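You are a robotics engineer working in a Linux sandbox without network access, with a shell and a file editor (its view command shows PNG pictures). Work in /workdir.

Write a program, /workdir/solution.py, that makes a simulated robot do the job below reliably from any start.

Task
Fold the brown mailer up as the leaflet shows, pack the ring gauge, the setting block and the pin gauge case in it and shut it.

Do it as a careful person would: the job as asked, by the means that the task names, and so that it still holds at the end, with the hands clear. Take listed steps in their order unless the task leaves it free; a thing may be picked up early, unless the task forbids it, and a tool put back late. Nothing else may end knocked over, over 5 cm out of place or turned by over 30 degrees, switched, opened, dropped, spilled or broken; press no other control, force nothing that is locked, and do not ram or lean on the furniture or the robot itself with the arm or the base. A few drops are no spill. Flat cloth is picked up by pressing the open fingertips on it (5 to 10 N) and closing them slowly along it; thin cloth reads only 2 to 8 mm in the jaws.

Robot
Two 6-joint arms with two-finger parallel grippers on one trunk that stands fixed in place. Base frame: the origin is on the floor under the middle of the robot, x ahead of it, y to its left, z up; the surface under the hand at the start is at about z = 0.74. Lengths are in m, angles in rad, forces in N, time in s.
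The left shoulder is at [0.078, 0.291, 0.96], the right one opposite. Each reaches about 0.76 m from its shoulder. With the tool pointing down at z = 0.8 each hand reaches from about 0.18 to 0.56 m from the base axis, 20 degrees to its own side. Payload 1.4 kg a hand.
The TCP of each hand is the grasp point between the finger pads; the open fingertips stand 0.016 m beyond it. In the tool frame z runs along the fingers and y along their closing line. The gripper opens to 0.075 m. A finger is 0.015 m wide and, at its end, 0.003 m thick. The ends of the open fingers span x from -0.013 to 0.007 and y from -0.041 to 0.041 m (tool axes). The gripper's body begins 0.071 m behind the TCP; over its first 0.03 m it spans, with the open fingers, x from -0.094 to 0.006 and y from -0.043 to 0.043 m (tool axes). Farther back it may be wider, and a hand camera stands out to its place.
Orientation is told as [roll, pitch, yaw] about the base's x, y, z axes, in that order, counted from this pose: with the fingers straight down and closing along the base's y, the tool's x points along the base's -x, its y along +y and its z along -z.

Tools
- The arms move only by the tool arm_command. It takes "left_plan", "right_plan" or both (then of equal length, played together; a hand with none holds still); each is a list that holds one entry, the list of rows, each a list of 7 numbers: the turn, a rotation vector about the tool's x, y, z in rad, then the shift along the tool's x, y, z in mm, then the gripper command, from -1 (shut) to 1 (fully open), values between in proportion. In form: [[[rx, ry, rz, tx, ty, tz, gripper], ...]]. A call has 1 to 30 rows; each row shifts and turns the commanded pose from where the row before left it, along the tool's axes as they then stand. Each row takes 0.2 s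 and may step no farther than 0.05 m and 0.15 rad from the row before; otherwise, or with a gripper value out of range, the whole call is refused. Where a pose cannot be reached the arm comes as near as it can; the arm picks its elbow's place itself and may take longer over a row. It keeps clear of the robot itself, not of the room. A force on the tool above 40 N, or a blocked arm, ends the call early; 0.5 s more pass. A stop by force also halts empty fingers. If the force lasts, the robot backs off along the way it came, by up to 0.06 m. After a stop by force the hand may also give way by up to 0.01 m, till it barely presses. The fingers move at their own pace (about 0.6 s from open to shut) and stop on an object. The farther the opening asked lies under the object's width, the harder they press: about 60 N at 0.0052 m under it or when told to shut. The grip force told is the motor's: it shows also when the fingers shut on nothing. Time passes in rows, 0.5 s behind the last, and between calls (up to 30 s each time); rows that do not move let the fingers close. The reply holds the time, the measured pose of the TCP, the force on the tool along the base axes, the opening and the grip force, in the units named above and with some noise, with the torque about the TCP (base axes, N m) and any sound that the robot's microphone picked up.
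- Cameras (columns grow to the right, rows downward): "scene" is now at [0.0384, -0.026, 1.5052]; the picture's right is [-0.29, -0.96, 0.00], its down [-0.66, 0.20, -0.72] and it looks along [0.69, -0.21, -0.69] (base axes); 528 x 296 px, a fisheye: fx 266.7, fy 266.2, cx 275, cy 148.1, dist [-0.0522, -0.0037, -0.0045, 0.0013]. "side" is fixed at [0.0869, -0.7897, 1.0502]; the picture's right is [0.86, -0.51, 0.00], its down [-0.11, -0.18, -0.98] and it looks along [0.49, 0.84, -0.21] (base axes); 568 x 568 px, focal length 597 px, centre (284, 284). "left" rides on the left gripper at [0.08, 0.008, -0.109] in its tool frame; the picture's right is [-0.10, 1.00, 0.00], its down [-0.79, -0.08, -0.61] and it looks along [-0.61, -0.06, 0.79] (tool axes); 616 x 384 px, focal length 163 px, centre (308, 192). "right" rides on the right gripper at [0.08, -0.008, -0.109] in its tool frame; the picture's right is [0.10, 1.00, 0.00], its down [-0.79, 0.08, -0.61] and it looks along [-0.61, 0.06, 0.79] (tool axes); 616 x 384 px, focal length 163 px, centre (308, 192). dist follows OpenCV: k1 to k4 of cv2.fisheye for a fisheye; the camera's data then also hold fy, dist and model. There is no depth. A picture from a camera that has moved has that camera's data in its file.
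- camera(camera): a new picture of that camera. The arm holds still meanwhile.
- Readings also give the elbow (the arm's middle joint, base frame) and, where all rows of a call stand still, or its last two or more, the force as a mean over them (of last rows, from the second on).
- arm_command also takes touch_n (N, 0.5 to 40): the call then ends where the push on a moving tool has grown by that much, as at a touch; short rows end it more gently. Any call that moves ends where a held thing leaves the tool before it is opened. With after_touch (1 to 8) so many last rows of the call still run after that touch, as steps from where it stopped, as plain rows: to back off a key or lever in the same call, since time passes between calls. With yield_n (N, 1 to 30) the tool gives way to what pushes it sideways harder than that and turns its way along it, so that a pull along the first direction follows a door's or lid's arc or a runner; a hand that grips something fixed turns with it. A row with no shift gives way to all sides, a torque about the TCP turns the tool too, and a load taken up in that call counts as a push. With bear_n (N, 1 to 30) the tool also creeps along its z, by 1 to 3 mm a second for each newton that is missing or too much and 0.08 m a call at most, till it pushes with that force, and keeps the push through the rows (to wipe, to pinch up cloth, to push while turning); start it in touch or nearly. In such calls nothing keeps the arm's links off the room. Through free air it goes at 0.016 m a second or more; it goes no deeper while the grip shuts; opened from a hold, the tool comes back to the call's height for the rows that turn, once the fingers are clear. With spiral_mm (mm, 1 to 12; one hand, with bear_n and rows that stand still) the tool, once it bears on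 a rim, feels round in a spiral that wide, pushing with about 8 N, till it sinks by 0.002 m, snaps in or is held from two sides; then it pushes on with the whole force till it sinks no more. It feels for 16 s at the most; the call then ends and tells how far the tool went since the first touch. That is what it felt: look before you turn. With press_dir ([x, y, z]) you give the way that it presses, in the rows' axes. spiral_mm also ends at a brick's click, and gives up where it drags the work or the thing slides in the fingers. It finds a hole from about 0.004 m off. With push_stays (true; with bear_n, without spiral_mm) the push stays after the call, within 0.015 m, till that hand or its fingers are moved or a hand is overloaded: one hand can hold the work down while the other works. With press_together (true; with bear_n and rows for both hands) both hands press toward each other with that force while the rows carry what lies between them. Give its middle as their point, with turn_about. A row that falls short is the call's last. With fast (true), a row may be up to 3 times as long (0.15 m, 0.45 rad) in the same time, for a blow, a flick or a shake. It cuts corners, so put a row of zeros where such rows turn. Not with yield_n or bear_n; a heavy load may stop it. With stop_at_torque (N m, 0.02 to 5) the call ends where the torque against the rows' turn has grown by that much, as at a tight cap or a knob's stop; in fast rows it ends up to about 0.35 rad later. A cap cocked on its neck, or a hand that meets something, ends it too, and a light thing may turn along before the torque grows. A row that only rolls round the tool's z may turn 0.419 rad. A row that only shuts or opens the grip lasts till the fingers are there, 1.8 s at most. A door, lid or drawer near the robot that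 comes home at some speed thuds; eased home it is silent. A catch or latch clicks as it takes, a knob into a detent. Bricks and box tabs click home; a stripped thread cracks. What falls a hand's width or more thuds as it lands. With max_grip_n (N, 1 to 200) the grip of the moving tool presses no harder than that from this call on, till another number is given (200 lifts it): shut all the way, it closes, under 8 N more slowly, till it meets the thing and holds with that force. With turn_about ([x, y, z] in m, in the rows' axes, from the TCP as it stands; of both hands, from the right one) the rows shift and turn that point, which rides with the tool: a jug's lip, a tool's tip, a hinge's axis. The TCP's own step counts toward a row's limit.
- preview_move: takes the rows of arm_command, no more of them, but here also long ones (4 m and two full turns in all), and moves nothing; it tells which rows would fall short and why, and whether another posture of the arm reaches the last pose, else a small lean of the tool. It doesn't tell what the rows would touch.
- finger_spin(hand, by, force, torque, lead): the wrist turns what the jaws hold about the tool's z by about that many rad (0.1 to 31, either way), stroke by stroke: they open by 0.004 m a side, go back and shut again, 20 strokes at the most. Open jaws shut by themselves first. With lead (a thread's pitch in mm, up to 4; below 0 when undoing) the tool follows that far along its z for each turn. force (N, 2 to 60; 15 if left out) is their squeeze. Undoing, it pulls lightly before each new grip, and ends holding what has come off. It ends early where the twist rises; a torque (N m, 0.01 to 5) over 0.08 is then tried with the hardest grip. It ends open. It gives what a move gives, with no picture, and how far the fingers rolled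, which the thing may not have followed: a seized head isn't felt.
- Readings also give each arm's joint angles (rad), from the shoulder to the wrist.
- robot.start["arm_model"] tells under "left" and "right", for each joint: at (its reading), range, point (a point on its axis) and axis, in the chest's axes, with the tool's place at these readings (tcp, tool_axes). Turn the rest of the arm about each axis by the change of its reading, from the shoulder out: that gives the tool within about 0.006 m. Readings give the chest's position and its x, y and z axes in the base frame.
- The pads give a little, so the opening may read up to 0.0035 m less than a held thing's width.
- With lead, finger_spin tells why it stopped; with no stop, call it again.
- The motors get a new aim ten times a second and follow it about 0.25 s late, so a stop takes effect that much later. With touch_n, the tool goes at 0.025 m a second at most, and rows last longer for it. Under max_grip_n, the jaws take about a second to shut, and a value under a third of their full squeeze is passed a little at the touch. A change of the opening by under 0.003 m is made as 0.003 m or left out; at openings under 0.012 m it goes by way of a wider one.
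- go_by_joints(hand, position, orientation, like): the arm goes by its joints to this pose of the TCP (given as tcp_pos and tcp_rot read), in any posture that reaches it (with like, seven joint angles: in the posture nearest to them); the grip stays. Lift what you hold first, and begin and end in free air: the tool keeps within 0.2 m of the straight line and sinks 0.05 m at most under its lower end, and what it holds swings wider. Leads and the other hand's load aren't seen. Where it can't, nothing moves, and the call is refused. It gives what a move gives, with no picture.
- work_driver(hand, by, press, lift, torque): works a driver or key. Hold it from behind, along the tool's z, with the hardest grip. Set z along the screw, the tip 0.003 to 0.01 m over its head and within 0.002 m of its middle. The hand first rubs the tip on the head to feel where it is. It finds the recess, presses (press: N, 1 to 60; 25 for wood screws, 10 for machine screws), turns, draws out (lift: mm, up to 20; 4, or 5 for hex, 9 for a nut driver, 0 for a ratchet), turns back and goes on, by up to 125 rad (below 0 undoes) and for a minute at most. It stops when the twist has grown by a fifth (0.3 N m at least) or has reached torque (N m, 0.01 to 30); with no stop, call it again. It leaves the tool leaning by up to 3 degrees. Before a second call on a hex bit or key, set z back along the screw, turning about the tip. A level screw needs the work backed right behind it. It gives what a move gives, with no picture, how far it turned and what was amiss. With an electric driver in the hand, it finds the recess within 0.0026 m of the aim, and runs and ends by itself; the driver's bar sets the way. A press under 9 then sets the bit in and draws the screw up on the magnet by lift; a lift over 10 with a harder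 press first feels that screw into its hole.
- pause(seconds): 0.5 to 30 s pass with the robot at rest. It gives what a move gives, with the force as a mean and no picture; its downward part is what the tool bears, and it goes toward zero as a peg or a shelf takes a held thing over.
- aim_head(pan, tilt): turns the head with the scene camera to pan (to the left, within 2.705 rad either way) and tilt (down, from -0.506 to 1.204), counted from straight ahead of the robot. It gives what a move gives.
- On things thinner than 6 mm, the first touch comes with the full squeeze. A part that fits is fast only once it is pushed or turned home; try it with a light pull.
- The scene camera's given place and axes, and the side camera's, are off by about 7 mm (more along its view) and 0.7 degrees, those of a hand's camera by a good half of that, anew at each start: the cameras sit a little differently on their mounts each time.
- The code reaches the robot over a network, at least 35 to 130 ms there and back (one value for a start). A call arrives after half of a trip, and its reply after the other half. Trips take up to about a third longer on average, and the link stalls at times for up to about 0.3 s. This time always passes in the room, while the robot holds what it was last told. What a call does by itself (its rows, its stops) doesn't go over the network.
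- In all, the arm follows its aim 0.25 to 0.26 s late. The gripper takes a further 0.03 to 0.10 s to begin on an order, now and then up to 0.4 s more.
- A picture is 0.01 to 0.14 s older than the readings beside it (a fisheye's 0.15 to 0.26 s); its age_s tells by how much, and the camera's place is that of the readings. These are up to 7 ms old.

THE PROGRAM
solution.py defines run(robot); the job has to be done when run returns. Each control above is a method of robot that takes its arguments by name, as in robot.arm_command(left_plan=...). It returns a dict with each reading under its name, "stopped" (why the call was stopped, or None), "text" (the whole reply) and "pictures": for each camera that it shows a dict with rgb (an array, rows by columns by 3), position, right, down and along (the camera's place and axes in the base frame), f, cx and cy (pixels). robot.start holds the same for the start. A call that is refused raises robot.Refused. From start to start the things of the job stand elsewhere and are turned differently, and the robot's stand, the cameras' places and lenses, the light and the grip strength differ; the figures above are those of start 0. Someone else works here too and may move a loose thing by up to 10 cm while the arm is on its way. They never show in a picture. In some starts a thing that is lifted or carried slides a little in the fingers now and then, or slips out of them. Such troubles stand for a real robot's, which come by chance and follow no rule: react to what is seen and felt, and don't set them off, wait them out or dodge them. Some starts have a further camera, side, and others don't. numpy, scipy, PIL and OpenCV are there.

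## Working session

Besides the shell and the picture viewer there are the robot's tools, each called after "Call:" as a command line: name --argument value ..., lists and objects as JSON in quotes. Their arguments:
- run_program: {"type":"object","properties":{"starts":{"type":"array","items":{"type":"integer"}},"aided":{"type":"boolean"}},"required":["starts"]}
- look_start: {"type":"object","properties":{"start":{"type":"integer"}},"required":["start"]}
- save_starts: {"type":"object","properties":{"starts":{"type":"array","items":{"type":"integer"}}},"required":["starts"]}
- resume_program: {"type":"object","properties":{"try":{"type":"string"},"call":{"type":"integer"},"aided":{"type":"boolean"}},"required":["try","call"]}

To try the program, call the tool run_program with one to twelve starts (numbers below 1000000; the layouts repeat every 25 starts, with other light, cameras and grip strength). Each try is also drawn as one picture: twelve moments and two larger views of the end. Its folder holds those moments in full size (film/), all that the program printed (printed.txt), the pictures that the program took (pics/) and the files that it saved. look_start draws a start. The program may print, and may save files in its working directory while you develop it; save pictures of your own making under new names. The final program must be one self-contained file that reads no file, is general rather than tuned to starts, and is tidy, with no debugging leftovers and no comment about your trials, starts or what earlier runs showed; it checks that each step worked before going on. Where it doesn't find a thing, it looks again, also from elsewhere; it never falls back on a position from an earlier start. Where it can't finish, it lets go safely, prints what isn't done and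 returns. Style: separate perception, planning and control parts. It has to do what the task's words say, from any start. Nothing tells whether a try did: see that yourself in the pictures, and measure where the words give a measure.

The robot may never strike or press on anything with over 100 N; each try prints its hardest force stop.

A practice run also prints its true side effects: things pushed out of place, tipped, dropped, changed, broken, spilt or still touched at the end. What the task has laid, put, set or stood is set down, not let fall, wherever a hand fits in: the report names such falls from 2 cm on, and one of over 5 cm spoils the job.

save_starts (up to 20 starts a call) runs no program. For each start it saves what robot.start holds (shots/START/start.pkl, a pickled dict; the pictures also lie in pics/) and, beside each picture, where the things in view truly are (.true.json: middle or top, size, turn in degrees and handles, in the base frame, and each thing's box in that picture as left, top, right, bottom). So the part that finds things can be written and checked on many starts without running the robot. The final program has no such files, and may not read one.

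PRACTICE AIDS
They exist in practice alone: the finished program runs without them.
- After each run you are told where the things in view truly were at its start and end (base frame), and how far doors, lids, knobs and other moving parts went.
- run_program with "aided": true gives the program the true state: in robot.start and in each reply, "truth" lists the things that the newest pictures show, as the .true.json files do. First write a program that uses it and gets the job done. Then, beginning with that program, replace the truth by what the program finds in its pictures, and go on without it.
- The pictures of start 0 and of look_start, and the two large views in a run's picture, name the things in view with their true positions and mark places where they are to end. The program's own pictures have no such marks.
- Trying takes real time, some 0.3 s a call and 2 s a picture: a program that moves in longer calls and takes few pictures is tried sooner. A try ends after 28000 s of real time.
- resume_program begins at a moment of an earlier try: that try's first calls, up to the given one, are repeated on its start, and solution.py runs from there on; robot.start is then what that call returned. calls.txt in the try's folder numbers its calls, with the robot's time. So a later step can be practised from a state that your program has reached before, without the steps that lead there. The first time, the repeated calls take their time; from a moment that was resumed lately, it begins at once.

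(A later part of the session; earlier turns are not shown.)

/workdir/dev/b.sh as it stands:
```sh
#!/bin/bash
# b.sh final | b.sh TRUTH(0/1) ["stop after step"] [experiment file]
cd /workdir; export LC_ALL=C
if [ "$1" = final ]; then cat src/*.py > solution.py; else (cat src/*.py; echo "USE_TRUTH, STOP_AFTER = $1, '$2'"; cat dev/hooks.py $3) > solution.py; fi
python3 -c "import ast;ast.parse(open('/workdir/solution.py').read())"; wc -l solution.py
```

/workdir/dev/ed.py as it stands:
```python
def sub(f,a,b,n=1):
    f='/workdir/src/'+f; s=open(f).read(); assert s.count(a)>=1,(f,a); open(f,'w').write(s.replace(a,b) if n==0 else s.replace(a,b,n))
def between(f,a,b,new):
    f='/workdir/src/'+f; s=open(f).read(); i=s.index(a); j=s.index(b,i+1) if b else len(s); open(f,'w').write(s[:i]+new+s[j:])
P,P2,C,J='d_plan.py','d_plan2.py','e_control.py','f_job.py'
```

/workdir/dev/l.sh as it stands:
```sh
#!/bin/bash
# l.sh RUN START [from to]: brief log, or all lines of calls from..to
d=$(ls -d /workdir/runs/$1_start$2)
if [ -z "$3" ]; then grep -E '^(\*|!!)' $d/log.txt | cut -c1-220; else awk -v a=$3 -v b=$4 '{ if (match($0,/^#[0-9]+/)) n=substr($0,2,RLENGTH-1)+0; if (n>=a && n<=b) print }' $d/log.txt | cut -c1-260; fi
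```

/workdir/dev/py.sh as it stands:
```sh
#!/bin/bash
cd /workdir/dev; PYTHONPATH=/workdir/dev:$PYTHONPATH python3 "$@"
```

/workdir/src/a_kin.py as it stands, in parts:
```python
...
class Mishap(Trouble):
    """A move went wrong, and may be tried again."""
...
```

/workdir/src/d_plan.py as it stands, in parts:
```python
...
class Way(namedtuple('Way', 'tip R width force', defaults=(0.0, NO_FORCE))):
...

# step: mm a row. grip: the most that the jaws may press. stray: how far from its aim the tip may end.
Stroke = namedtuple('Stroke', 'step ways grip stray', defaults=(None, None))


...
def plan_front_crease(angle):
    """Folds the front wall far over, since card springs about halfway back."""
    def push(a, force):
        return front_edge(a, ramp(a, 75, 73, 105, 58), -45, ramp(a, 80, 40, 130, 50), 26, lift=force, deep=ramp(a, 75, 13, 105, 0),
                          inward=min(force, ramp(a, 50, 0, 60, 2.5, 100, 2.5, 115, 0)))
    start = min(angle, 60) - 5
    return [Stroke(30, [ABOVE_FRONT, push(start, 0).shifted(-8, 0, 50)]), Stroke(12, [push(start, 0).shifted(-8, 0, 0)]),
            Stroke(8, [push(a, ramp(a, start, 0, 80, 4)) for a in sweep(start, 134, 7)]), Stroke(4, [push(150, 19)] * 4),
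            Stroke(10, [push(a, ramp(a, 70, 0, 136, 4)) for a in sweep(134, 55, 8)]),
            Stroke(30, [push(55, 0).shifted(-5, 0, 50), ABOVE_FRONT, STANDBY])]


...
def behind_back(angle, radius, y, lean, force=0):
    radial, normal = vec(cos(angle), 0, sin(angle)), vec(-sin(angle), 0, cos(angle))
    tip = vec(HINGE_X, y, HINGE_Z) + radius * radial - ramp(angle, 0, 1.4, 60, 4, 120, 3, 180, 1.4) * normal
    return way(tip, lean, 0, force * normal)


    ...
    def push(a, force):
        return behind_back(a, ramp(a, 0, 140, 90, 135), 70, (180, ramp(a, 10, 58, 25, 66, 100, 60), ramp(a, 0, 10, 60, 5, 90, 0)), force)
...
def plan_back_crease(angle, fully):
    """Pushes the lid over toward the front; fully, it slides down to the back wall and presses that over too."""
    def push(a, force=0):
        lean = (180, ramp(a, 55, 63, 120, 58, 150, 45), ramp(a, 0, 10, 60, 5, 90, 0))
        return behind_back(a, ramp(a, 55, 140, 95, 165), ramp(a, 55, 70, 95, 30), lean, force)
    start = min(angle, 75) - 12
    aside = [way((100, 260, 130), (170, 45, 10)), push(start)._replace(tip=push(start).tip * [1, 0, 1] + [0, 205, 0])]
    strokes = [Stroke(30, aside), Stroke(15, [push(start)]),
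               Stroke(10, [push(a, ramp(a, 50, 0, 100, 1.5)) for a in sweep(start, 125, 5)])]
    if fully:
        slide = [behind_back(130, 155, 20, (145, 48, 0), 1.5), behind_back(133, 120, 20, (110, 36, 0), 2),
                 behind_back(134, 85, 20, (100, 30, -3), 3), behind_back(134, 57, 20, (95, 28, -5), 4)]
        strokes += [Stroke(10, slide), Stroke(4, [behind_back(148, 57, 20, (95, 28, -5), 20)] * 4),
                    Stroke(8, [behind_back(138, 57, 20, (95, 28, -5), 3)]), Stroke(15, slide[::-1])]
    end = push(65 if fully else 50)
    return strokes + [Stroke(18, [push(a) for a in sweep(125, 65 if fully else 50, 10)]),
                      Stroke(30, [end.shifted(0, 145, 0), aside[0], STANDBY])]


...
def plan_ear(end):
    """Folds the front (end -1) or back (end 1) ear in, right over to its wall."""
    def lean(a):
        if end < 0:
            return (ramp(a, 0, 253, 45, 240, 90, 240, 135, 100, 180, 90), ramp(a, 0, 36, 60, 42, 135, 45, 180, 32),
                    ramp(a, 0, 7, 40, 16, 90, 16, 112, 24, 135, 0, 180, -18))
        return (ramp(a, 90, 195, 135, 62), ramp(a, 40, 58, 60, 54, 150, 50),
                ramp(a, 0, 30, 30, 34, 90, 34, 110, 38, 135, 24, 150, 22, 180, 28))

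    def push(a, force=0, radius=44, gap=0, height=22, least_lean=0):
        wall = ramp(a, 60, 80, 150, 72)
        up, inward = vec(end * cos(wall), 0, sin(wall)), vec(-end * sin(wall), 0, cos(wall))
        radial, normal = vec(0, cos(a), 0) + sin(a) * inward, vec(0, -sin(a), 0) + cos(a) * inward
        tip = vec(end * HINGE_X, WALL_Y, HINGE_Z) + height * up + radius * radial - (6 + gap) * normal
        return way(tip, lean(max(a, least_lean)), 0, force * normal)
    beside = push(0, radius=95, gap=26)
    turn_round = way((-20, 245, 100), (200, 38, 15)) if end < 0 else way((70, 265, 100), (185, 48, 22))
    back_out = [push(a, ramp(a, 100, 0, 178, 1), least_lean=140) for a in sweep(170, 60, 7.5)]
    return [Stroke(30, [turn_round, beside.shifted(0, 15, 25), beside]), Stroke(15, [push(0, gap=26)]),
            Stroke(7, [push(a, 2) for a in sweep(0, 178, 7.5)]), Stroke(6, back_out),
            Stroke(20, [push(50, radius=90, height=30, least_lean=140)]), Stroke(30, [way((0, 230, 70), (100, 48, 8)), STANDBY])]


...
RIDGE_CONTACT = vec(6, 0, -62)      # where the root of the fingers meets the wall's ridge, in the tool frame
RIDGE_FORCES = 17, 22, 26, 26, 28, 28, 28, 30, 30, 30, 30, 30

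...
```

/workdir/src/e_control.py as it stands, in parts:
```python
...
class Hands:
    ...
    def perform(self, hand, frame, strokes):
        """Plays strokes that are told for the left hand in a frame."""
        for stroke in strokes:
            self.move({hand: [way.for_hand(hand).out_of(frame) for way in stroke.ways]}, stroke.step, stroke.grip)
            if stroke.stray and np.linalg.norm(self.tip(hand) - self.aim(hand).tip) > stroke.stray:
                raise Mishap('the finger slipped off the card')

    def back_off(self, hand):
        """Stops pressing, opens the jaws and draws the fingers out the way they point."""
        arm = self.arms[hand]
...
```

```bash
cd /workdir; cat src/b_model.py; cat src/c_see3.py; cat src/d_plan2.py
```

```text
# ----------------------------------------------------------------------------------------------------------------
# Shapes of the mailer, the gauges and the robot, as convex solids
# ----------------------------------------------------------------------------------------------------------------

CARD = 2.8
HINGE_Z = CARD / 2
GAUGE_HEIGHT = 16


class Solid(namedtuple('Solid', 'corners planes')):
    """A convex body: its corners, and the planes n.x + d = 0 that bound it."""

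    @staticmethod
    def around(corners):
        corners = np.array(corners, float)
        return Solid(corners, np.unique(ConvexHull(corners).equations.round(5), axis=0))

    @staticmethod
    def prism(outline, low, high):
        return Solid.around([(x, y, z) for x, y in outline for z in (low, high)])

    def distance(self, points):
        """How far points lie outside (near corners a little too low)."""
        return (points @ self.planes[:, :3].T + self.planes[:, 3]).max(-1)


def rectangle(x0, x1, y0, y1):
    return [(x0, y0), (x1, y0), (x1, y1), (x0, y1)]


def circle(x, radius, corners=12):
    return [(x + radius * cos(a), radius * sin(a)) for a in np.arange(0, 360, 360 / corners)]


Panel = namedtuple('Panel', 'parent hinge axis outline solid')


def cut_blank():
    """The panels of the flat blank. Each turns about a hinge on its parent, positive toward the box's inside."""
    tuck = [(253.5, 88), (303, 88), (316, 83), (321, 70)]
    panels = {'base': (None, (0, 0), (1, 0), rectangle(-61.5, 61.5, -103.3, 103.3)),
              'front': ('base', (-61.5, 0), (0, 1), rectangle(-134.5, -61.5, -100, 100)),
              'back': ('base', (61.5, 0), (0, -1), rectangle(61.5, 134.6, -100, 100)),
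              'lid': ('back', (134.6, 0), (0, -1), rectangle(134.6, 253.5, -92, 92)),
              'tuck': ('lid', (253.5, 0), (0, -1), tuck + [(x, -y) for x, y in tuck[::-1]])}
    ear = [(63.5, 100), (134.5, 100), (131.5, 136), (117, 159.5), (67, 159.5), (63.5, 156)]
    wing = [(136.5, 92), (246, 92), (223, 157.5), (189, 157.5), (165, 142), (148, 124), (140, 111), (136.5, 100)]
    for hand, s in SIDE.items():
        for name, parent, outline in (
                ('front ear', 'front', [(-x, y) for x, y in ear]), ('back ear', 'back', ear), ('wing', 'lid', wing),
                ('outer', 'base', rectangle(-63, 63, 103.3, 176.3)),
                ('ridge', f'{hand} outer', rectangle(-60, 60, 176.3, 183.1)),
                ('inner', f'{hand} ridge', [(-59.5, 183.1), (59.5, 183.1), (55.5, 254), (-55.5, 254)])):
            panels[f'{hand} {name}'] = (parent, (0, s * outline[0][1]), (s, 0), [(x, s * y) for x, y in outline])
    return {name: Panel(parent, vec(*hinge, HINGE_Z), vec(*axis, 0), np.array(outline), Solid.prism(outline, 0, CARD))
            for name, (parent, hinge, axis, outline) in panels.items()}


PANELS = cut_blank()
FLAT = {name: 0.0 for name in PANELS if name != 'base'}


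def panel_frames(box, angles):
    frames = {'base': box}
    for name in FLAT:
        panel = PANELS[name]
        fold = cv2.Rodrigues(np.radians(angles[name]) * panel.axis)[0]
        frames[name] = frames[panel.parent].then(Frame(panel.hinge - fold @ panel.hinge, fold))
    return frames


def blank_distance(points):
    """How far points on the table, in the box frame, lie outside the flat blank."""
    return np.min([panel.solid.distance(points * [1, 1, 0] + [0, 0, HINGE_Z]) for panel in PANELS.values()], 0)


def blank_outline(spacing=5):
    """Points along the cut edge of the flat blank, with their outward directions."""
    points, normals = [], []
    for panel in PANELS.values():
        for a, b in zip(panel.outline, np.roll(panel.outline, -1, 0)):
            count = int(np.linalg.norm(b - a) / spacing)
            normal = vec(b[1] - a[1], a[0] - b[0], 0) / np.linalg.norm(b - a)
            points += [vec(*(a + (b - a) * (k + 0.5) / count), CARD) for k in range(count)]
            normals += [normal * np.sign(normal[:2] @ (a - panel.outline.mean(0)))] * count
    points, normals = np.array(points), np.array(normals)
    free = blank_distance(points + 6 * normals) > 3
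    return points[free], normals[free]


OUTLINE, OUTWARD = blank_outline()

Gauge = namedtuple('Gauge', 'length width solid margin')


def gauge(length, width, outline):
    solid = Solid.prism(outline, 0, GAUGE_HEIGHT)
    return Gauge(length, width, solid, Solid.around(solid.corners * [1 + 12 / length, 1 + 12 / width, 1.1]))


GAUGES = {'setting block': gauge(60, 28, rectangle(-30, 30, -14, 14)), 'ring gauge': gauge(52, 52, circle(0, 26.3, 16)),
          'pin gauge case': gauge(85, 40, rectangle(-42.5, 42.5, -20, 20))}
HALO = Solid.prism(circle(0, 70, 8), 0, GAUGE_HEIGHT).corners

FINGER = Solid.around([(x, y, z) for x, thick, z in ((8, 4, 17), (-8, 4, 17), (8, 24, -64), (-92, 24, -64),
                                                     (-92, 24, -52), (-36, 9, -16)) for y in (-1, thick)])
HAND_BODY = [Solid.prism(rectangle(-96, 8, -46, 46), -92, -66), Solid.prism(circle(-44, 34), -200, -88)]
HAND_CAMERA = Solid.prism(rectangle(-15, 100, -24, 24), -140, -98)
LINK_SOLIDS = [Solid.prism(circle(0, 50, 8), -45, length + 45) for length in LINKS[1:]]
BEAM = Solid.prism(rectangle(-100, 165, -420, 420), 100, 160)


def robot_solids(hand, q, width, with_camera):
    """One arm as a list of frames and solids."""
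    tcp, ends = forward(hand, q), skeleton(hand, q)
    parts = [(tcp.then(Frame(vec(0, s * width / 2, 0), np.diag([1, s, 1]))), FINGER) for s in (1, -1)]
    parts += [(tcp, solid) for solid in HAND_BODY + [HAND_CAMERA] * with_camera]
    for a, b, solid in zip(ends, ends[1:], LINK_SOLIDS):
        along = b - a
        parts.append((Frame(a, turn(2, atan2(along[1], along[0])) @ turn(1, atan2(np.hypot(*along[:2]), along[2]))), solid))
    return parts


# ----------------------------------------------------------------------------------------------------------------
# Perception: the mailer's pose and folds
# ----------------------------------------------------------------------------------------------------------------

def branch(name):
    """A panel and all that hang on it."""
    return [name] + [part for child in FLAT if PANELS[child].parent == name for part in branch(child)]


def card_evidence(tint, light):
    return 0.5 * np.clip(1 - 2 * tint.sum(-1) / TABLE_TINT.sum(), -1, 1)


def track_mailer(pictures, box, angles, loose):
    """Fits the box frame and the folds to pictures, beginning with what is expected. loose gives the range of each
    fold that may be far from its expected angle."""
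    space = box.point(Solid.prism(rectangle(-170, 350, -290, 290), 0, 280).corners)
    windows = [Window(picture, space, 4 if picture.camera in SIDE else 1, card_evidence) for picture in pictures]
    angles = dict(angles)

    def parts(names, box, angles):
        frames = panel_frames(box, angles)
        return [(frames[name], PANELS[name].solid) for name in names]

    def fit_fold(name, tries):
        moving = branch(name)
        rest = [window.draw(parts([n for n in PANELS if n not in moving], box, angles)) for window in windows]

        def score(angle):
            placed = parts(moving, box, {**angles, name: angle})
            return sum(window.score(window.draw(placed, under)) for window, under in zip(windows, rest))
        angles[name] = climb(lambda angle: score(angle[0]), vec(max(tries, key=score)), [2], 2)[0]

    def pose_score(pose):
        placed = parts(PANELS, flat_frame(*pose), angles)
        return windows[0].score(windows[0].draw(placed))
    for wide in (True, False):
        for name, (low, high) in loose.items():
            fit_fold(name, np.arange(low, high + 1, 3.0) if wide else [angles[name]])
        box = flat_frame(*climb(pose_score, flat_pose(box), vec(4, 4, 1.6) / (1 if wide else 2), 3))
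    return box, angles


# ----------------------------------------------------------------------------------------------------------------
# Planning: taking, moving and packing the gauges, in the table frame
# ----------------------------------------------------------------------------------------------------------------

PACKING_LEAN = 24       # the lean at which the hand fits into the open box
SLOTS = {'setting block': -4, 'ring gauge': 47, 'pin gauge case': -50}

# way is the waypoint at the gauge, with open jaws; shift is how far from its middle the gauge is taken.
Grasp = namedtuple('Grasp', 'hand way lean shift')


def grasp_way(name, place, heading, lean, shift=0):
    axes = turn(2, heading) @ attitude(180, 0, lean)
    tip = vec(*place[:2], 4 + PAD * abs(sin(lean))) - shift * vec(cos(heading), sin(heading), 0)
    return Way(tip, axes, min(GAUGES[name].width + 30, OPEN))


def hover(way, distance):
    return way.shifted(*(distance * (UP - way.R[:, 2]) / 2))


class Surroundings(namedtuple('Surroundings', 'bench box angles gauges')):
    """What the hands have to keep clear of."""

    def room(self, hand, way):
        """How far a waypoint is from the arm's limits and from obstacles, in degrees or mm."""
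        q, margin = way.joints(hand)
        if margin < 0:
            return margin
        corners = [frame.point(solid.corners) for frame, solid in robot_solids(hand, q, way.width, True)]
        points = np.vstack([(c[:, None] + c).reshape(-1, 3) / 2 for c in corners[:5]] + corners[6:])
        high = points[points[:, 2] > 25]
        frames = panel_frames(self.box, self.angles)
        mailer = min(panel.solid.distance(frames[name].local(high)).min() for name, panel in PANELS.items())
        board = np.maximum((self.bench.far - points[:, 0]) * cos(30) + points[:, 2] * sin(30),
                           np.abs(points[:, 1] - self.bench.left + 600) - 225)
        return min(margin, BEAM.distance(points).min() + 5, mailer, board.min() + 10, self.bench.left + 15 - points[:, 1].max())

    def finger_room(self, name, way):
        fingers = way.tip + np.outer([-1, 1], way.R[:, 1]) * (way.width / 2 + 2)
        return min([GAUGES[other].solid.distance(frame.local(fingers * [1, 1, 0] + 8 * UP)).min() + 3
                    for other, frame in self.gauges.items() if other != name] + [99])

    def grasp(self, name, leans):
        """The best way to take a gauge with one of these leans, or None."""
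        gauge, frame = GAUGES[name], self.gauges[name]
        long = gauge.length > gauge.width
        headings = flat_pose(frame)[2] + np.arange(0, 360, 180 if long else 20)
        options = []
        for hand, heading, lean, shift in product(SIDE, headings, leans, {0, long * (len(leans) > 1) * 0.3 * gauge.length}):
            way = grasp_way(name, frame.p, heading, lean, shift)
            if way.joints(hand)[1] > 3:
                room = min(self.room(hand, way), self.room(hand, hover(way, 60)), self.finger_room(name, way))
                cost = abs(lean - 12) / 10 + shift / 5 + (1 - cos(heading)) * 2 + 10 * (SIDE[hand] * self.box.local(frame.p)[1] < 0)
                options.append((min(room, 20) - cost, room, Grasp(hand, way, lean, shift)))
        options = [option for option in options if option[1] > 4]
        return max(options, key=lambda option: option[0])[2] if options else None

    def parking_way(self, name, grasp, in_the_way):
        """Where to set a held gauge down so that it is out of the way and easy to take again."""
        bench, hand = self.bench, grasp.hand
        places = table_grid(max(bench.near + 70, 330), bench.far - 50, bench.right + 100, bench.left - 70, 20).reshape(-1, 3)
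        free = ~in_the_way(name, places, 20) & (SIDE[hand] * self.box.local(places)[:, 1] > 0)
        for other, frame in self.gauges.items():
            free &= (other == name) | (np.linalg.norm(places - frame.p, axis=1) > 100)
        places = places[free]
        for place in places[np.argsort(np.linalg.norm(places - self.gauges[name].p, axis=1))]:
            heading = atan2(*(place - shoulder(hand))[1::-1])
            ways = [grasp_way(name, place, heading, lean, grasp.shift) for lean in (grasp.lean, PACKING_LEAN)]
            if all(self.room(hand, hover(way, distance)) > 12 for way in ways for distance in (0, 60)):
                return ways[0]
        raise Trouble(f'there is no free place for the {name}')


def folding_space(box, places):
    """A test for places on the table that the blank or the hands pass while the mailer is folded."""
    first, last = places
    path = [flat_frame(*pose) for pose in np.linspace(flat_pose(box), flat_pose(first), 5)]
    zones = [(first, rectangle(140, 290, 0, 260)), (last, rectangle(-140, 140, -305, 305))]
    zones += [(frame, rectangle(-65, 65, -260, 260)) for frame in places]

    def in_the_way(name, points, margin=0):
        distances = [blank_distance(frame.local(points)) for frame in path]
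        distances += [Solid.prism(zone, -999, 999).distance(frame.local(points)) for frame, zone in zones]
        return np.min(distances, 0) < GAUGES[name].length / 2 + 8 + margin
    return in_the_way


def slot_way(name, box):
    """The waypoint at which a held gauge lies in its place in the box."""
    y = SLOTS[name]
    return way((0, y, 4 + PAD * sin(PACKING_LEAN) + CARD), (180, -y / 8, PACKING_LEAN), GAUGES[name].width - 10).out_of(box)
```

```bash
cd /workdir; dev/l.sh 106 18 | awk '/pack the set/{p=1} p' | cut -c1-200;  dev/l.sh 106 18 398 448 | grep -v '^\*' | cut -c1-190
```

```text
* == pack the setting block (resume at 334; 839 s real)
* look #338 1s box (379 8 -2) err(3 2 -1) F=80/89 Lt=88/79
* locate setting block (378 366 15) err (0 -2 3)
* PRINT setting block [ 9. -2.  3.]
* == pack the ring gauge (resume at 356; 871 s real)
* locate ring gauge (488 362 0) err (-6 -4 -8)
* PRINT ring gauge None
* == pack the pin gauge case (resume at 374; 894 s real)
* locate pin gauge case (434 -369 40) err (-2 0 1)
!! #383 ['stopped in row 5 (right hand): the held thing left the tool; the commanded pose is now the measured one']
* PRINT Trying again: a gauge slipped out of the fingers
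* locate pin gauge case (426 -348 37) err (-3 -1 2)
* PRINT pin gauge case [ 20. -49.   3.]
* == fold the wings in (resume at 405; 930 s real)
* look #409 2s box (379 8 -2) err(1 2 -1) F=80/89? Lid=-14/-19? T=-5/-0? Lt=88/79
* look #427 3s box (379 5 -2) err(0 0 1) F=80/90? Lid=-9/-17 T=-5/3 Lw=171/172 Lt=88/78 Rw=99/96
* == shut the lid (resume at 427; 998 s real)
* look #435 2s box (381 2 0) err(-3 3 -1) F=80/90? Lid=-12/-14 T=114/114 Lw=107/110 Lt=88/78
!! #438 ['stopped in row 4 (right hand): the held thing left the tool; the commanded pose is now the measured one']
* look #448 2s box (384 3 0) err(-3 0 -1) F=80/89? Lid=100/92 T=106/88? Lt=88/77
* PRINT DONE
* end 448 B=91 Lbe=90 Lo=90 Lt=77 Li=102 Lw=103 Rbe=90 Ro=90 Rt=92 Ri=88 Rw=96 Lfe=90 F=89 Lid=92 T=88 Rfe=90
#398 | r4 (3 -50 63) e(-4 -2 -5) F(0 0 0) w39   >> pin=(378 -38 51 -4 7)
#399 | r4 (4 -49 32) e(-4 -2 -5) F(-2 -1 1) w39   >> pin=(379 -37 21 -4 7)
#400 | r2 (4 -48 19) e(-4 -2 -5) F(0 0 0) w39   >> pin=(380 -37 7 -4 7)
#401 | r2 (4 -48 14) e(-5 -3 -2) F(-1 1 6) w39   >> pin=(379 -37 6 -4 7)
#402 | r5 (-1 -51 13) e(0 1 -2) F(1 1 0) w46   >> setting=(390 7 3 176 0) pin=(380 -37 3 -4 0)
#403 | r11 (-1 -51 118) e(-1 0 0) F(0 -2 -2) w46   >> pin=(380 -39 3 -3 0)
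#405 | r5 (0 -200 120) e(0 0 0) F(1 1 0) w60
#406 | l13 (0 240 120) e(0 0 -3) F(-2 0 0) w70 | r13 (0 -240 120) e(-1 0 -2) F(-2 0 0) w69
#410 | r10 (101 -130 244) e(-3 1 -3) F(-6 -1 -2) w60
#411 | r7 (101 -58 222) e(-1 1 -4) F(1 0 2) w60
#412 | r13 (89 -58 222) e(-3 -1 -3) F(3 -1 11) w2   >> Li=101 Lid=-10 T=11 box=(381 8 -2) setting=(391 7 3 176 0) ring=(381 57 3 4 0) pin=(382 -39 3 -2 0)
#413 | l11 (107 136 102) e(0 -2 1) F(-6 -2 1) w23   >> B=90
#414 | l3 (87 136 107) e(-1 -2 -2) F(4 1 -1) w23   >> Lw=4
#415 | l29 (69 60 112) e(-2 4 -1) F(-4 5 1) w5 | r29 (89 -58 222) e(-1 -2 -4) F(2 -2 7) w2   >> B=91 Lt=78 Lw=172 F=90 Lid=-14 T=15 box=(380 7 -2) setting=(390 6 3 176 0) ring=(380 56 3 4 0)
#416 | l5 (69 60 112) e(-2 5 -6) F(-1 6 13) w5   >> T=16 setting=(391 6 3 176 0)
#417 | r6 (89 -58 222) e(1 -1 -2) F(1 -1 0) w30   >> T=4
#418 | r11 (86 -190 224) e(-2 -1 -2) F(3 0 1) w60   >> Lid=-15 T=3
#419 | r13 (107 -136 102) e(-3 3 -1) F(-5 1 1) w24   >> setting=(391 5 3 176 0) ring=(380 55 3 4 0) pin=(381 -41 3 -2 0)
#420 | r3 (87 -136 107) e(0 1 -3) F(6 -2 -1) w24   >> Rw=11
#421 | l29 (69 60 112) e(-2 4 -6) F(2 4 14) w5 | r29 (69 -60 112) e(0 -6 -1) F(-4 -6 2) w6   >> Li=102 Rt=92 Ri=87 Rw=172 Lid=-17 box=(379 6 -2) setting=(390 5 3 176 0) ring=(380 54 3 4 0) p
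#422 | r1 (69 -60 112) e(0 -6 0) F(-3 -6 2) w6   >> Lid=-16 pin=(381 -41 3 -2 0)
#423 | r24 (23 -159 123) e(-3 0 0) F(0 1 0) w50   >> Rw=96 Lid=-17 setting=(390 4 3 176 0) ring=(380 54 3 5 0) pin=(381 -42 3 -2 0)
#424 | r9 (0 -240 120) e(-2 2 1) F(3 -1 0) w70   >> box=(379 5 -2)
#428 | r15 (132 0 240) e(3 0 2) F(-5 -4 -1) w9
#429 | r25 (74 0 195) e(2 0 -4) F(2 1 6) w56   >> Lid=-16 T=114
#430 | l5 (69 60 112) e(0 5 -1) F(4 5 -2) w5   >> Lid=-15 box=(381 2 0) setting=(391 2 3 178 0) ring=(380 51 3 6 0) pin=(383 -45 3 0 0)
#431 | l24 (23 159 123) e(-1 1 -2) F(4 1 -2) w50   >> B=90 Lw=110 Lid=-14
#432 | l9 (0 240 120) e(-2 0 -1) F(3 0 0) w70
#436 | r26 (-9 0 137) e(2 2 10) F(2 -1 5) w47   >> B=91 Lw=103 Lid=33 T=108
#437 | r8 (-9 0 137) e(2 2 9) F(2 0 2) w39   >> Lid=35 T=114 box=(380 2 0) setting=(391 1 3 178 0) ring=(379 51 3 6 0)
#438 | r21 (-28 0 96) e(16 2 45) F(0 -1 0) w38 a(1 20 0)   >> Lid=40
!! #438 ['stopped in row 4 (right hand): the held thing left the tool; the commanded pose is now the measured one']
#441 | r19 (-28 0 96) e(-4 1 -2) F(-1 0 3) w40   >> Lt=77 Lid=72 T=107 box=(383 3 0) setting=(394 2 3 178 0) ring=(382 52 3 6 0) pin=(385 -44 3 0 0)
#442 | r3 (-32 0 94) e(-4 -2 -4) F(-1 -2 0) w55   >> Ri=88 Lid=71 T=103
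#443 | r14 (-50 0 70) e(-6 -8 -5) F(-4 -3 14) w74   >> F=89 Lid=92 T=88 setting=(393 2 3 178 0)
#444 | r12 (-32 0 117) e(0 0 0) F(-1 1 -1) w74   >> box=(384 3 0) setting=(394 3 3 178 0) ring=(382 53 3 6 0) pin=(386 -44 3 0 0)
#445 | r11 (0 -240 120) e(0 -2 -2) F(0 0 1) w70
```

```bash
cd /workdir; for r in 094_start2 106_start5; do echo == $r; awk '/fold the wings/{p=1} p' runs/$r/log.txt | grep -E 'Lw=|Rw=' | sed -E 's/ (setting|ring|pin|box)=\([^)]*\)?//g' | cut -c1-170; done; head -3 runs/106_start5/calls.txt; sed -n '405,430p' runs/106_start5/calls.txt | cut -c1-60
```

```text
== 094_start2
#403 | l3 (87 136 107) e(0 -1 1) F(6 2 -2) w24   >> Lw=5
#404 | l29 (69 60 112) e(-2 3 3) F(-6 2 1) w6 | r29 (89 -58 222) e(-1 -5 -7) F(3 0 8) w2   >> F=90 B=91 Li=88 Lw=172 Lid=-14 T=15
#409 | r3 (87 -136 107) e(-1 -1 -6) F(4 -2 -2) w24   >> Rw=9
#410 | l29 (69 60 112) e(-1 4 -2) F(-1 3 14) w6 | r29 (69 -60 112) e(1 -8 -2) F(-4 -4 2) w6   >> Rt=93 Lid=-16 Rw=172
#412 | r24 (23 -159 123) e(-3 -3 -4) F(3 0 -1) w50   >> Rw=102
* look #416 2s box (391 2 -2) err(0 3 0) Lid=-14/-16 Lw=172/172 Rw=104/102
#420 | l24 (23 159 123) e(0 1 1) F(3 1 -2) w50   >> Lw=104 Lid=-14
* look #424 2s box (391 1 -1) err(-1 0 0) Lid=-16/-14 T=114/114 Lw=100/104
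#425 | r26 (-9 0 137) e(1 -2 8) F(1 -1 5) w47   >> Lw=103 Lid=32
* end 434 F=89 B=91 Lfe=90 Lo=90 Lt=91 Li=88 Rfe=90 Rbe=90 Ro=90 Rt=93 Ri=87 Lbe=90 Lw=103 Lid=92 T=88 Rw=102
== 106_start5
#410 | l3 (87 136 107) e(-2 0 -2) F(3 0 -1) w23   >> Lw=4
#411 | l29 (69 60 112) e(-7 4 -2) F(-5 4 1) w5 | r29 (89 -58 222) e(0 0 -3) F(2 -1 9) w2   >> F=90 B=91 Lid=-17 Lw=172 T=18
#416 | r3 (87 -136 107) e(1 1 -2) F(5 -2 -1) w23   >> Rw=9
#417 | l29 (69 60 112) e(-7 4 -5) F(-1 3 14) w5 a(-1 3 0) | r29 (69 -60 112) e(-4 -3 0) F(-5 -3 1) w6   >> B=90 Lid=-16 Rw=172
#419 | r24 (23 -159 123) e(1 2 0) F(1 0 -1) w50   >> Rw=95
* look #423 3s box (383 -71 -2) err(3 -1 1) F=79/90? Lid=-15/-16 T=-8/6 Lfe=103/90 Lw=175/172 Lt=97/84 Rw=98/95
#427 | l24 (23 159 123) e(-2 2 -2) F(4 0 0) w50   >> Lw=114
* look #431 2s box (383 -72 -1) err(2 0 0) F=79/90? Lid=-17/-14 T=115/115 Lfe=103/90 Lw=91/114 Lt=97/84
#432 | r26 (-9 0 137) e(1 2 10) F(4 -1 5) w48   >> B=91 Lid=30 Lw=103 T=114
#436 | r14 (-50 0 70) e(-8 -7 -5) F(-6 -2 14) w74   >> F=89 Lid=92 Lw=102 T=88
* look #441 2s box (390 -69 -2) err(0 3 0) F=79/89? Lid=85/92 T=115/88? Lfe=103/90 Lw=91/102 Lt=97/84
* end 441 F=89 Lfe=90 Lbe=90 Lo=90 Lt=84 Li=96 Rfe=90 Rbe=90 Ro=90 Rt=93 Ri=87 B=91 Lid=92 Rw=95 Lw=102 T=88
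1 1.6 s aim_head
2 4.6 s arm_command
3 4.6 s camera
405 860.0 s camera
406 863.1 s arm_command
407 865.1 s arm_command
408 868.3 s arm_command
409 871.1 s arm_command
410 872.2 s arm_command
411 878.7 s arm_command
412 880.2 s arm_command
413 882.0 s arm_command
414 884.8 s arm_command
415 888.2 s arm_command
416 889.4 s arm_command
417 895.8 s arm_command
418 896.6 s arm_command
419 902.0 s arm_command
420 904.4 s arm_command
421 904.4 s camera
422 904.5 s camera
423 904.6 s camera
424 908.6 s arm_command
425 914.2 s arm_command
426 915.8 s arm_command
427 921.2 s arm_command
428 923.6 s arm_command
429 923.6 s camera
430 923.7 s camera
```

```bash
cd /workdir; sed -n '402,413p' runs/094_start2/calls.txt | cut -c1-60; tail -32 runs/094_start2/calls.txt | head -3; grep -n "==" runs/106_start7/log.txt | cut -c1-100; awk '/== raise the front/{p=1} /== fold the left ears/{p=0} p' runs/106_start7/log.txt | grep -E 'F=|B=' | sed -E 's/ (setting|ring|pin|box)=\([^)]*\)?//g' | cut -c1-150
```

```text
402 844.8 s arm_command
403 846.0 s arm_command
404 852.4 s arm_command
405 854.0 s arm_command
406 856.0 s arm_command
407 858.8 s arm_command
408 862.0 s arm_command
409 863.2 s arm_command
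410 874.5 s arm_command
411 875.3 s arm_command
412 880.7 s arm_command
413 883.1 s arm_command
403 846.0 s arm_command
404 852.4 s arm_command
405 854.0 s arm_command
1:* == find the mailer (resume at 0; 0 s real)
24:* == clear the gauges out of the way (resume at 42; 60 s real)
58:* == raise the back wall (resume at 77; 104 s real)
105:* == raise the front wall (resume at 129; 232 s real)
143:* == crease the back wall (resume at 172; 306 s real)
155:* == fold the left ears in (resume at 185; 346 s real)
173:* == fold the right ears in (resume at 206; 409 s real)
197:* == stand the back wall upright (resume at 232; 478 s real)
215:* == bend the lid out of the way (resume at 251; 526 s real)
225:* == lock the left side wall (resume at 262; 568 s real)
* look #144 2s box (375 0 -1) err(3 1 1) B=50/56? Lw=32/24
#147 | l9 (122 30 128) e(2 -1 3) F(-5 4 1) w0   >> B=49 Lid=0
#148 | l11 (172 30 88) e(2 -1 3) F(-6 3 1) w0   >> B=46t11
#151 | l11 (5 0 12) e(1 -4 7) F(-2 1 5) w0   >> F=4t9
#152 | l6 (5 0 7) e(-3 -3 0) F(4 -1 17) w0 | r6 (-86 -59 28) e(4 1 -2) F(-5 -2 -2) w75   >> F=23
#153 | r14 (-44 -58 65) e(2 0 -1) F(-7 -2 -2) w43   >> F=84
#154 | r11 (-108 -59 76) e(-1 -1 1) F(1 2 -1) w44   >> F=40
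* look #158 2s box (379 -1 0) err(1 2 0) F=41/40 Lw=32/24?
#166 | l23 (4 -43 48) e(-6 -5 0) F(-8 3 4) w48   >> F=134 Rfe=0 Rt=-1
#167 | l9 (14 -44 33) e(-9 -3 3) F(-8 -1 17) w49 a(-1 3 1)   >> F=144 Lfe=-13 Rfe=-13
#168 | l16 (-80 -47 58) e(0 0 -1) F(2 -2 0) w40   >> F=79 Lfe=-3 Rfe=-3
* look #172 2s box (380 -1 0) err(3 -1 0) F=76/79? Lw=32/24
#174 | l9 (174 70 85) e(4 8 1) F(1 3 1) w0   >> B=39 Lw=40 Ro=2t1
#175 | l30 (13 30 159) e(-4 -2 -2) F(4 0 0) w0   >> B=109 Lw=24 Rfe=-4 Ro=0 Rbe=-2 Lid=4
#176 | l7 (-31 30 138) e(-3 -1 -2) F(2 0 -1) w0   >> B=125 Rbe=-1 Lid=5
#177 | l24 (24 20 44) e(-17 1 11) F(-5 3 9) w0 a(0 4 0)   >> B=139 Lbe=-4 Rbe=-4 Lid=2
#178 | l9 (14 20 34) e(-23 1 9) F(9 1 22) w0 a(0 5 1)   >> F=76 B=148 Lbe=-24 Lw=20 Rbe=-24 Lid=1
#179 | l6 (21 20 41) e(-19 1 8) F(-6 2 5) w0 a(0 4 0)   >> F=75 B=146 Lbe=-27 Lw=19 Rbe=-27 Lid=0
#180 | l13 (-36 20 122) e(-7 2 -3) F(4 -2 0) w0   >> B=133 Rbe=-11 Lid=2
#181 | l18 (127 60 132) e(2 0 2) F(-5 0 1) w0   >> B=83 Lbe=-11 Lid=1
* look #185 2s box (378 0 0) err(1 2 0) B=84/83? Lid=-1/1? Lbe=0/-11 Lw=32/19 Rbe=0/-11
```

```bash
cd /workdir; PYTHONPATH=dev python3 - <<'EOF'
from ed import *
sub(P, """stray: how far from its aim the tip may end.
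Stroke = namedtuple('Stroke', 'step ways grip stray', defaults=(None, None))""", """stray: how far from its aim the tip may end.
# dwell: seconds to stay at the end, since a crease takes time to set.
Stroke = namedtuple('Stroke', 'step ways grip stray dwell', defaults=(None, None, None))""")
sub(P, "Stroke(4, [push(150, 19)] * 4),", "Stroke(4, [push(150, 19)] * 4, dwell=12),")
sub(P, "Stroke(4, [behind_back(148, 57, 20, (95, 28, -5), 20)] * 4),", "Stroke(4, [behind_back(148, 57, 20, (95, 28, -5), 20)] * 4, dwell=12),")
sub(P, "RIDGE_FORCES = 17, 22, 26, 26, 28, 28, 28, 30, 30, 30, 30, 30", "RIDGE_FORCES = 17, 23, 27, 29, 30, 30, 31, 31, 32, 32, 33, 33, 34, 34")
sub(C, """                raise Mishap('the finger slipped off the card')
""", """                raise Mishap('the finger slipped off the card')
            if stroke.dwell:
                self.robot.pause(seconds=stroke.dwell)
""")
EOF
dev/b.sh 0 "lock the right side wall"
```

```text
1933 solution.py
```

Call:
resume_program --try "106_start7" --call 129 --aided true

```text
start 7: the program ran to its end; ended at 426 s after 96 calls; force stops 1, the hardest at 40 N; side effects: none; picture: runs/108_start7/film.png
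truly, at the start (base frame, m): brown mailer middle [0.375, -0.025, 0.741], turned -79.0 degrees; ring gauge middle [0.448, 0.342, 0.748], turned -44.0 degrees; brown mailer inside top [0.379, -0.024, 0.743], turned -79.0 degrees; setting block middle [0.659, 0.227, 0.748], turned 126.0 degrees; pin gauge case middle [0.626, -0.335, 0.748], turned -178.0 degrees; brown mailer left wall top middle [0.34, 0.152, 0.741], turned to 0.0 degrees (shut 90.0, open 0.0); brown mailer left inner wall middle [0.333, 0.19, 0.741], turned to 0.0 degrees (shut 90.0, open 0.0); brown mailer left outer wall middle [0.348, 0.113, 0.741], turned to 0.0 degrees (shut 90.0, open 0.0); brown mailer left front ear middle [0.256, 0.082, 0.741], turned to -0.0 degrees (shut 90.0, open 0.0); brown mailer front wall middle [0.279, -0.043, 0.741], turned to 0.0 degrees (shut 90.0, open 0.0); brown mailer left back ear middle [0.445, 0.119, 0.741], turned to 0.0 degrees (shut 90.0, open 0.0); brown mailer right front ear middle [0.304, -0.168, 0.741], turned to -0.0 degrees (shut 90.0, open 0.0); brown mailer right outer wall middle [0.402, -0.162, 0.741], turned to -0.0 degrees (shut 90.0, open 0.0); brown mailer right wall top middle [0.409, -0.201, 0.741], turned to 0.0 degrees (shut 90.0, open 0.0); brown mailer back wall middle [0.471, -0.006, 0.741], turned to -0.0 degrees (shut 90.0, open 0.0); brown mailer left lid wing middle [0.543, 0.13, 0.741], turned to 0.0 degrees (shut 90.0, open 0.0)
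truly, at the end (base frame, m): brown mailer middle [0.512, -0.009, 0.742], turned -101.0 degrees; ring gauge middle [0.448, 0.342, 0.748], turned -44.0 degrees; brown mailer inside top [0.515, -0.01, 0.743], turned -101.0 degrees; setting block middle [0.639, 0.321, 0.748], turned -177.0 degrees; pin gauge case middle [0.626, -0.335, 0.748], turned -178.0 degrees; brown mailer right inner wall middle [0.47, -0.224, 0.742], turned to 0.3 degrees (shut 90.0, open 0.0); brown mailer left front ear middle [0.456, 0.131, 0.772], turned to -12.0 degrees (shut 90.0, open 0.0); brown mailer right front ear middle [0.408, -0.118, 0.772], turned to -12.7 degrees (shut 90.0, open 0.0); brown mailer right lid wing middle [0.506, -0.129, 0.866], turned to -6.7 degrees (shut 90.0, open 0.0); brown mailer right wall top middle [0.477, -0.186, 0.742], turned to 0.0 degrees (shut 90.0, open 0.0); brown mailer left inner wall middle [0.553, 0.205, 0.757], turned to 0.5 degrees (shut 90.0, open 0.0); brown mailer left lid wing middle [0.528, 0.098, 0.853], turned to 53.1 degrees (shut 90.0, open 0.0); brown mailer left wall top middle [0.546, 0.167, 0.752], turned to 0.3 degrees (shut 90.0, open 0.0); brown mailer right outer wall middle [0.485, -0.147, 0.742], turned to -0.2 degrees (shut 90.0, open 0.0); brown mailer left outer wall middle [0.538, 0.128, 0.746], turned to 7.5 degrees (shut 90.0, open 0.0); brown mailer right back ear middle [0.557, -0.142, 0.78], turned to -36.8 degrees (shut 90.0, open 0.0)
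truly, parts that move: brown mailer left wall top turns from 90 (shut) to 0 (open) degrees: 0 at the start, 0 to 6.5 on the way, 0.3 at the end; brown mailer left inner wall turns from 90 (shut) to 0 (open) degrees: 0 at the start, 0 to 5.7 on the way, 0.5 at the end; brown mailer left outer wall turns from 90 (shut) to 0 (open) degrees: 0 at the start, -0.4 to 27.2 on the way, 7.5 at the end; brown mailer left front ear turns from 90 (shut) to 0 (open) degrees: -0 at the start, -43.9 to -0 on the way, -12 at the end; brown mailer front wall turns from 90 (shut) to 0 (open) degrees: 0 at the start, 0 to 152.6 on the way, 66.2 at the end; brown mailer left back ear turns from 90 (shut) to 0 (open) degrees: 0 at the start, -76.5 to 0.1 on the way, -42.7 at the end; brown mailer right front ear turns from 90 (shut) to 0 (open) degrees: -0 at the start, -43.9 to 1 on the way, -12.7 at the end; brown mailer right outer wall turns from 90 (shut) to 0 (open) degrees: -0 at the start, -0.4 to 3 on the way, -0.2 at the end
Could not fold the left ears in: too much went wrong; at last a move fell short: stopped in row 9 (right hand): the force on the tool passed its limit at 40 N (the readings are from after the stop); the commanded pose is now the measured one
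```

```bash
cd /workdir; dev/l.sh 108 7 160 226 | sed -E 's/ (setting|ring|pin)=\([^)]*\)?//g' | cut -c1-170 | head -60
```

```text
#160 | l10 (0 240 120) e(-2 -1 -2) F(2 -1 0) w70
* look #161 1s box (379 -2 0) err(1 1 0) Lw=32/24
#162 | r9 (-10 -187 12) e(-4 0 -3) F(-2 -1 2) w64
#163 | r7 (-10 -187 7) e(-4 -2 -1) F(-2 -2 21) w64
#164 | l12 (-105 -47 92) e(0 -3 0) F(0 2 1) w40   >> Rt=-1 box=(380 -2 0)
#165 | l5 (-105 -47 42) e(-2 0 -2) F(0 0 2) w40
#166 | l23 (4 -43 48) e(-5 -5 -1) F(-7 1 3) w50   >> F=135 Rfe=0
#167 | l9 (14 -44 33) e(-8 -3 2) F(-9 1 18) w50 a(-1 3 1)   >> F=144 Lfe=-14 Rfe=-14
#169 | l16 (-80 -47 58) e(2 0 1) F(2 -4 -1) w40   >> F=86 Lfe=-21 Rfe=-21
#170 | l14 (0 240 120) e(-1 2 -1) F(-3 0 0) w70
* look #173 2s box (380 -2 0) err(2 1 0) F=81/86? Lfe=0/-21 Lw=32/24? Rfe=0/-21
* == crease the back wall (resume at 173; 88 s real)
#174 | l15 (175 205 83) e(0 0 1) F(-7 -2 1) w0
#175 | l9 (175 70 83) e(5 7 -1) F(4 3 0) w0   >> B=37 Lw=44 Ro=1 box=(380 -2 0)t1
#176 | l30 (14 30 159) e(-3 -2 -3) F(4 0 -1) w0   >> B=108 Lw=24 Ro=0 Rbe=-2 Lid=3 box=(380 -2 0)
#177 | l7 (-31 30 138) e(-3 1 -2) F(6 -2 -1) w0   >> B=125 Rbe=-1 Lid=5
#178 | l24 (24 20 44) e(-16 1 12) F(-3 2 8) w0 a(0 3 0)   >> B=139 Lbe=-4 Rbe=-4 Lid=2 box=(380 -1 0)
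#179 | l9 (14 20 34) e(-23 0 9) F(8 1 23) w0 a(0 5 1)   >> F=85 B=148 Lbe=-24 Lw=20 Rbe=-24 Lid=1
#181 | l6 (21 20 41) e(-20 1 -1) F(-5 4 3) w0 a(1 4 0)   >> B=154 Lbe=-59 Lw=18 Rbe=-59 Lid=-6
#182 | l13 (-36 20 122) e(-7 2 -3) F(4 -1 -1) w0   >> B=137 Rbe=-43 Lid=-5 box=(378 -1 1)
#183 | l18 (127 60 132) e(3 -1 2) F(0 1 0) w0   >> B=99 Lbe=-43
#184 | l20 (0 240 120) e(0 0 1) F(3 1 0) w70
* look #187 2s box (378 -1 1) err(1 1 -1) B=96/99? Lid=0/-5? Lfe=0/-21? Lbe=0/-43 Lw=32/18 Rfe=0/-21 Rbe=0/-43
* == fold the left ears in (resume at 187; 140 s real)
#188 | l19 (97 195 18) e(-4 -3 -1) F(0 0 2) w0
#189 | l4 (97 144 18) e(-3 -2 -1) F(0 1 2) w0   >> box=(379 -1 1)
#190 | l30 (24 93 33) e(2 -4 7) F(0 3 1) w0   >> B=95 Lfe=-20 Lw=55 Rfe=-20 Ro=3 box=(379 -1 1)t3
#191 | l29 (61 56 25) e(12 24 0) F(-4 12 9) w0 a(2 0 5)   >> Lfe=-16 Lo=27 Lt=6 Li=6 Lw=53 Rfe=-13 Ro=0 box=(420 -7 -12)
#192 | l17 (31 127 29) e(2 -3 5) F(-2 0 2) w0   >> Lfe=-19 Lo=6 Lt=0 Li=0 box=(419 -6 -11)
#193 | l3 (3 162 42) e(-1 -1 4) F(2 -1 -2) w0   >> Rw=-7
#194 | l11 (0 240 120) e(1 -2 3) F(1 0 -3) w70
* look #197 2s box (419 -6 -11) err(-2 4 -1) B=92/95? Lfe=0/-19 Lbe=-10/-43? Lw=32/53 Rfe=0/-13 Rbe=0/-43
#198 | r10 (-6 -191 57) e(0 4 2) F(0 0 -2) w64   >> Lo=7 Rt=0 Ri=0 box=(418 -5 -11)
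#199 | r8 (0 -240 120) e(0 -3 -2) F(2 1 -1) w70
* look #200 1s box (418 -5 -11) err(-5 2 0) Lfe=0/-19 Lbe=-10/-43? Lw=32/53 Rfe=0/-13 Rbe=0/-43
#201 | l11 (0 135 10) e(8 -5 11) F(0 2 7) w0 | r11 (0 -135 10) e(-1 1 -2) F(0 0 4) w0   >> Lfe=-18 Lw=50 Rbe=-42 box=(469 -28 -21)t1
#202 | l2 (0 135 5) e(9 -4 10) F(-4 2 12) w0 | r2 (0 -135 5) e(-1 0 1) F(-2 -1 12) w0   >> Lw=49 Rfe=-10
#203 | l6 (-30 133 5) e(23 -4 8) F(7 -2 4) w0 a(-1 -5 0) | r6 (-7 -137 5) e(0 0 1) F(3 0 8) w0   >> Lfe=-9 Lw=50 Rfe=-9 box=(459 -26 -18)
* look #204 1s box (459 -26 -18) err(1 0 1) Lfe=0/-9 Lbe=-10/-43? Lw=32/50 Rfe=0/-9 Rbe=0/-42
#205 | l7 (-128 133 5) e(22 -2 8) F(5 0 5) w0 a(0 -5 0) | r7 (-54 -130 5) e(1 -3 1) F(4 -1 5) w0   >> Lfe=-6 Rfe=-6 box=(440 -22 -14)
* look #206 1s box (440 -22 -14) err(-20 2 1) Lbe=-10/-43? Lw=32/50 Rbe=0/-42
#207 | l7 (-107 143 5) e(19 -3 8) F(4 -1 5) w0 a(-1 -4 0) | r7 (-31 -120 5) e(1 -3 1) F(4 -2 6) w0   >> Lfe=-5 Lw=52 Rfe=-5 box=(422 -14 -9)
* look #208 1s box (422 -14 -9) err(-27 -2 3) Lbe=-10/-43? Lw=32/52 Rbe=0/-42
#209 | l7 (-94 161 5) e(15 -5 7) F(4 1 6) w0 a(-1 -3 0) | r7 (-27 -106 5) e(0 -4 1) F(0 -4 6) w0   >> Lfe=-4 Rfe=-4 box=(404 -2 -4)
* look #210 1s box (404 -2 -4) err(-37 -3 1) Lbe=-10/-43? Lw=32/52 Rbe=0/-42
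#211 | l3 (-52 159 5) e(17 -3 8) F(-1 0 6) w0 a(0 -4 0) | r3 (8 -111 5) e(-4 -9 1) F(-6 -2 8) w0   >> Lfe=-5 Lw=51 Rfe=-5 box=(408 1 -2)
* look #212 1s box (408 1 -2) err(-31 0 0) Lbe=-10/-43? Lw=32/51 Rbe=0/-42
#213 | l11 (-43 150 103) e(4 1 4) F(0 0 -1) w0 | r11 (-8 -125 96) e(4 -1 -2) F(2 1 -2) w0   >> Lfe=-12 Lw=52 Rfe=-12 box=(410 0 -3)
#214 | l7 (0 240 120) e(2 0 1) F(-4 -1 0) w70 | r7 (0 -240 120) e(-1 -3 -1) F(4 -1 -1) w70
* look #215 1s box (410 0 -3) err(-1 3 -2) Lfe=0/-12 Lbe=-10/-43? Lw=32/52 Rfe=0/-12 Rbe=0/-42
#216 | l9 (0 135 10) e(1 23 24) F(1 1 1) w0 a(3 0 3) | r9 (0 -135 10) e(8 -22 23) F(1 0 0) w0 a(-2 -1 -3)   >> Lw=53 Rfe=-14 Rbe=-37 box=(509 -3 -4)t2
!! #216 ['stopped in row 9 (right hand): the force on the tool passed its limit at 40 N (the readings are from after the stop); the commanded pose is ']
* PRINT Could not fold the left ears in: too much went wrong; at last a move fell short: stopped in row 9 (right hand): the force on the tool passed its limit at 40 N (th
#220 | l6 (1 158 36) e(-1 2 -1) F(-1 0 -2) w75   >> F=52 Lo=8 Rfe=-12 box=(515 -4 -8)t1
#221 | l8 (1 172 120) e(0 1 0) F(0 -1 -3) w75   >> F=53
#222 | r6 (8 -157 36) e(-1 -1 -2) F(-3 1 -2) w75   >> F=66 Rfe=-13 box=(506 -6 -11)
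#223 | r8 (7 -171 120) e(1 0 -1) F(-1 0 -2) w75
#224 | l6 (0 240 120) e(-2 1 -3) F(3 0 1) w69   >> T=-1
#225 | r6 (0 -240 120) e(0 -2 -1) F(2 0 0) w69
* end 225 F=66 B=95 Lfe=-12 Lbe=-43 Lo=8 Lt=0 Li=0 Lw=53 Rfe=-13 Ro=-0 Rt=0 Rbe=-37 Ri=0 Lid=-5 T=-1 Rw=-7
```

```bash
cd /workdir; PYTHONPATH=dev python3 - <<'EOF'
from ed import *
sub(P, "Stroke(4, [push(150, 19)] * 4, dwell=12),", "Stroke(4, [push(150, 19)] * 4 + [push(146, 11)], dwell=8),")
sub(P, """Stroke(4, [behind_back(148, 57, 20, (95, 28, -5), 20)] * 4, dwell=12),
                    Stroke(8, [behind_back(138, 57, 20, (95, 28, -5), 3)]), Stroke(15, slide[::-1])]""",
"""Stroke(4, [press(148, 20)] * 4 + [press(142, 6)], dwell=8), Stroke(8, [press(138, 3)]),
                    Stroke(15, slide[::-1])]""")
sub(P, """    start = min(angle, 75) - 12
""", """
    def press(a, force):
        return behind_back(a, 57, 20, (95, 28, -5), force)
    start = min(angle, 75) - 12
""")
sub(P, "behind_back(134, 57, 20, (95, 28, -5), 4)]", "press(134, 4)]")
sub(P, "beside = push(0, radius=95, gap=26)", "beside = push(0, radius=95, gap=36)")
sub(P, "Stroke(15, [push(0, gap=26)]),", "Stroke(15, [push(0, gap=36)]),")
EOF
dev/b.sh 0 "lock the right side wall"; dev/py.sh dev/dry.py 584 208 586 2>&1 | tail -20
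```

```text
1936 solution.py
python3.13: can't open file '/workdir/dev/dev/dry.py': [Errno 2] No such file or directory
```

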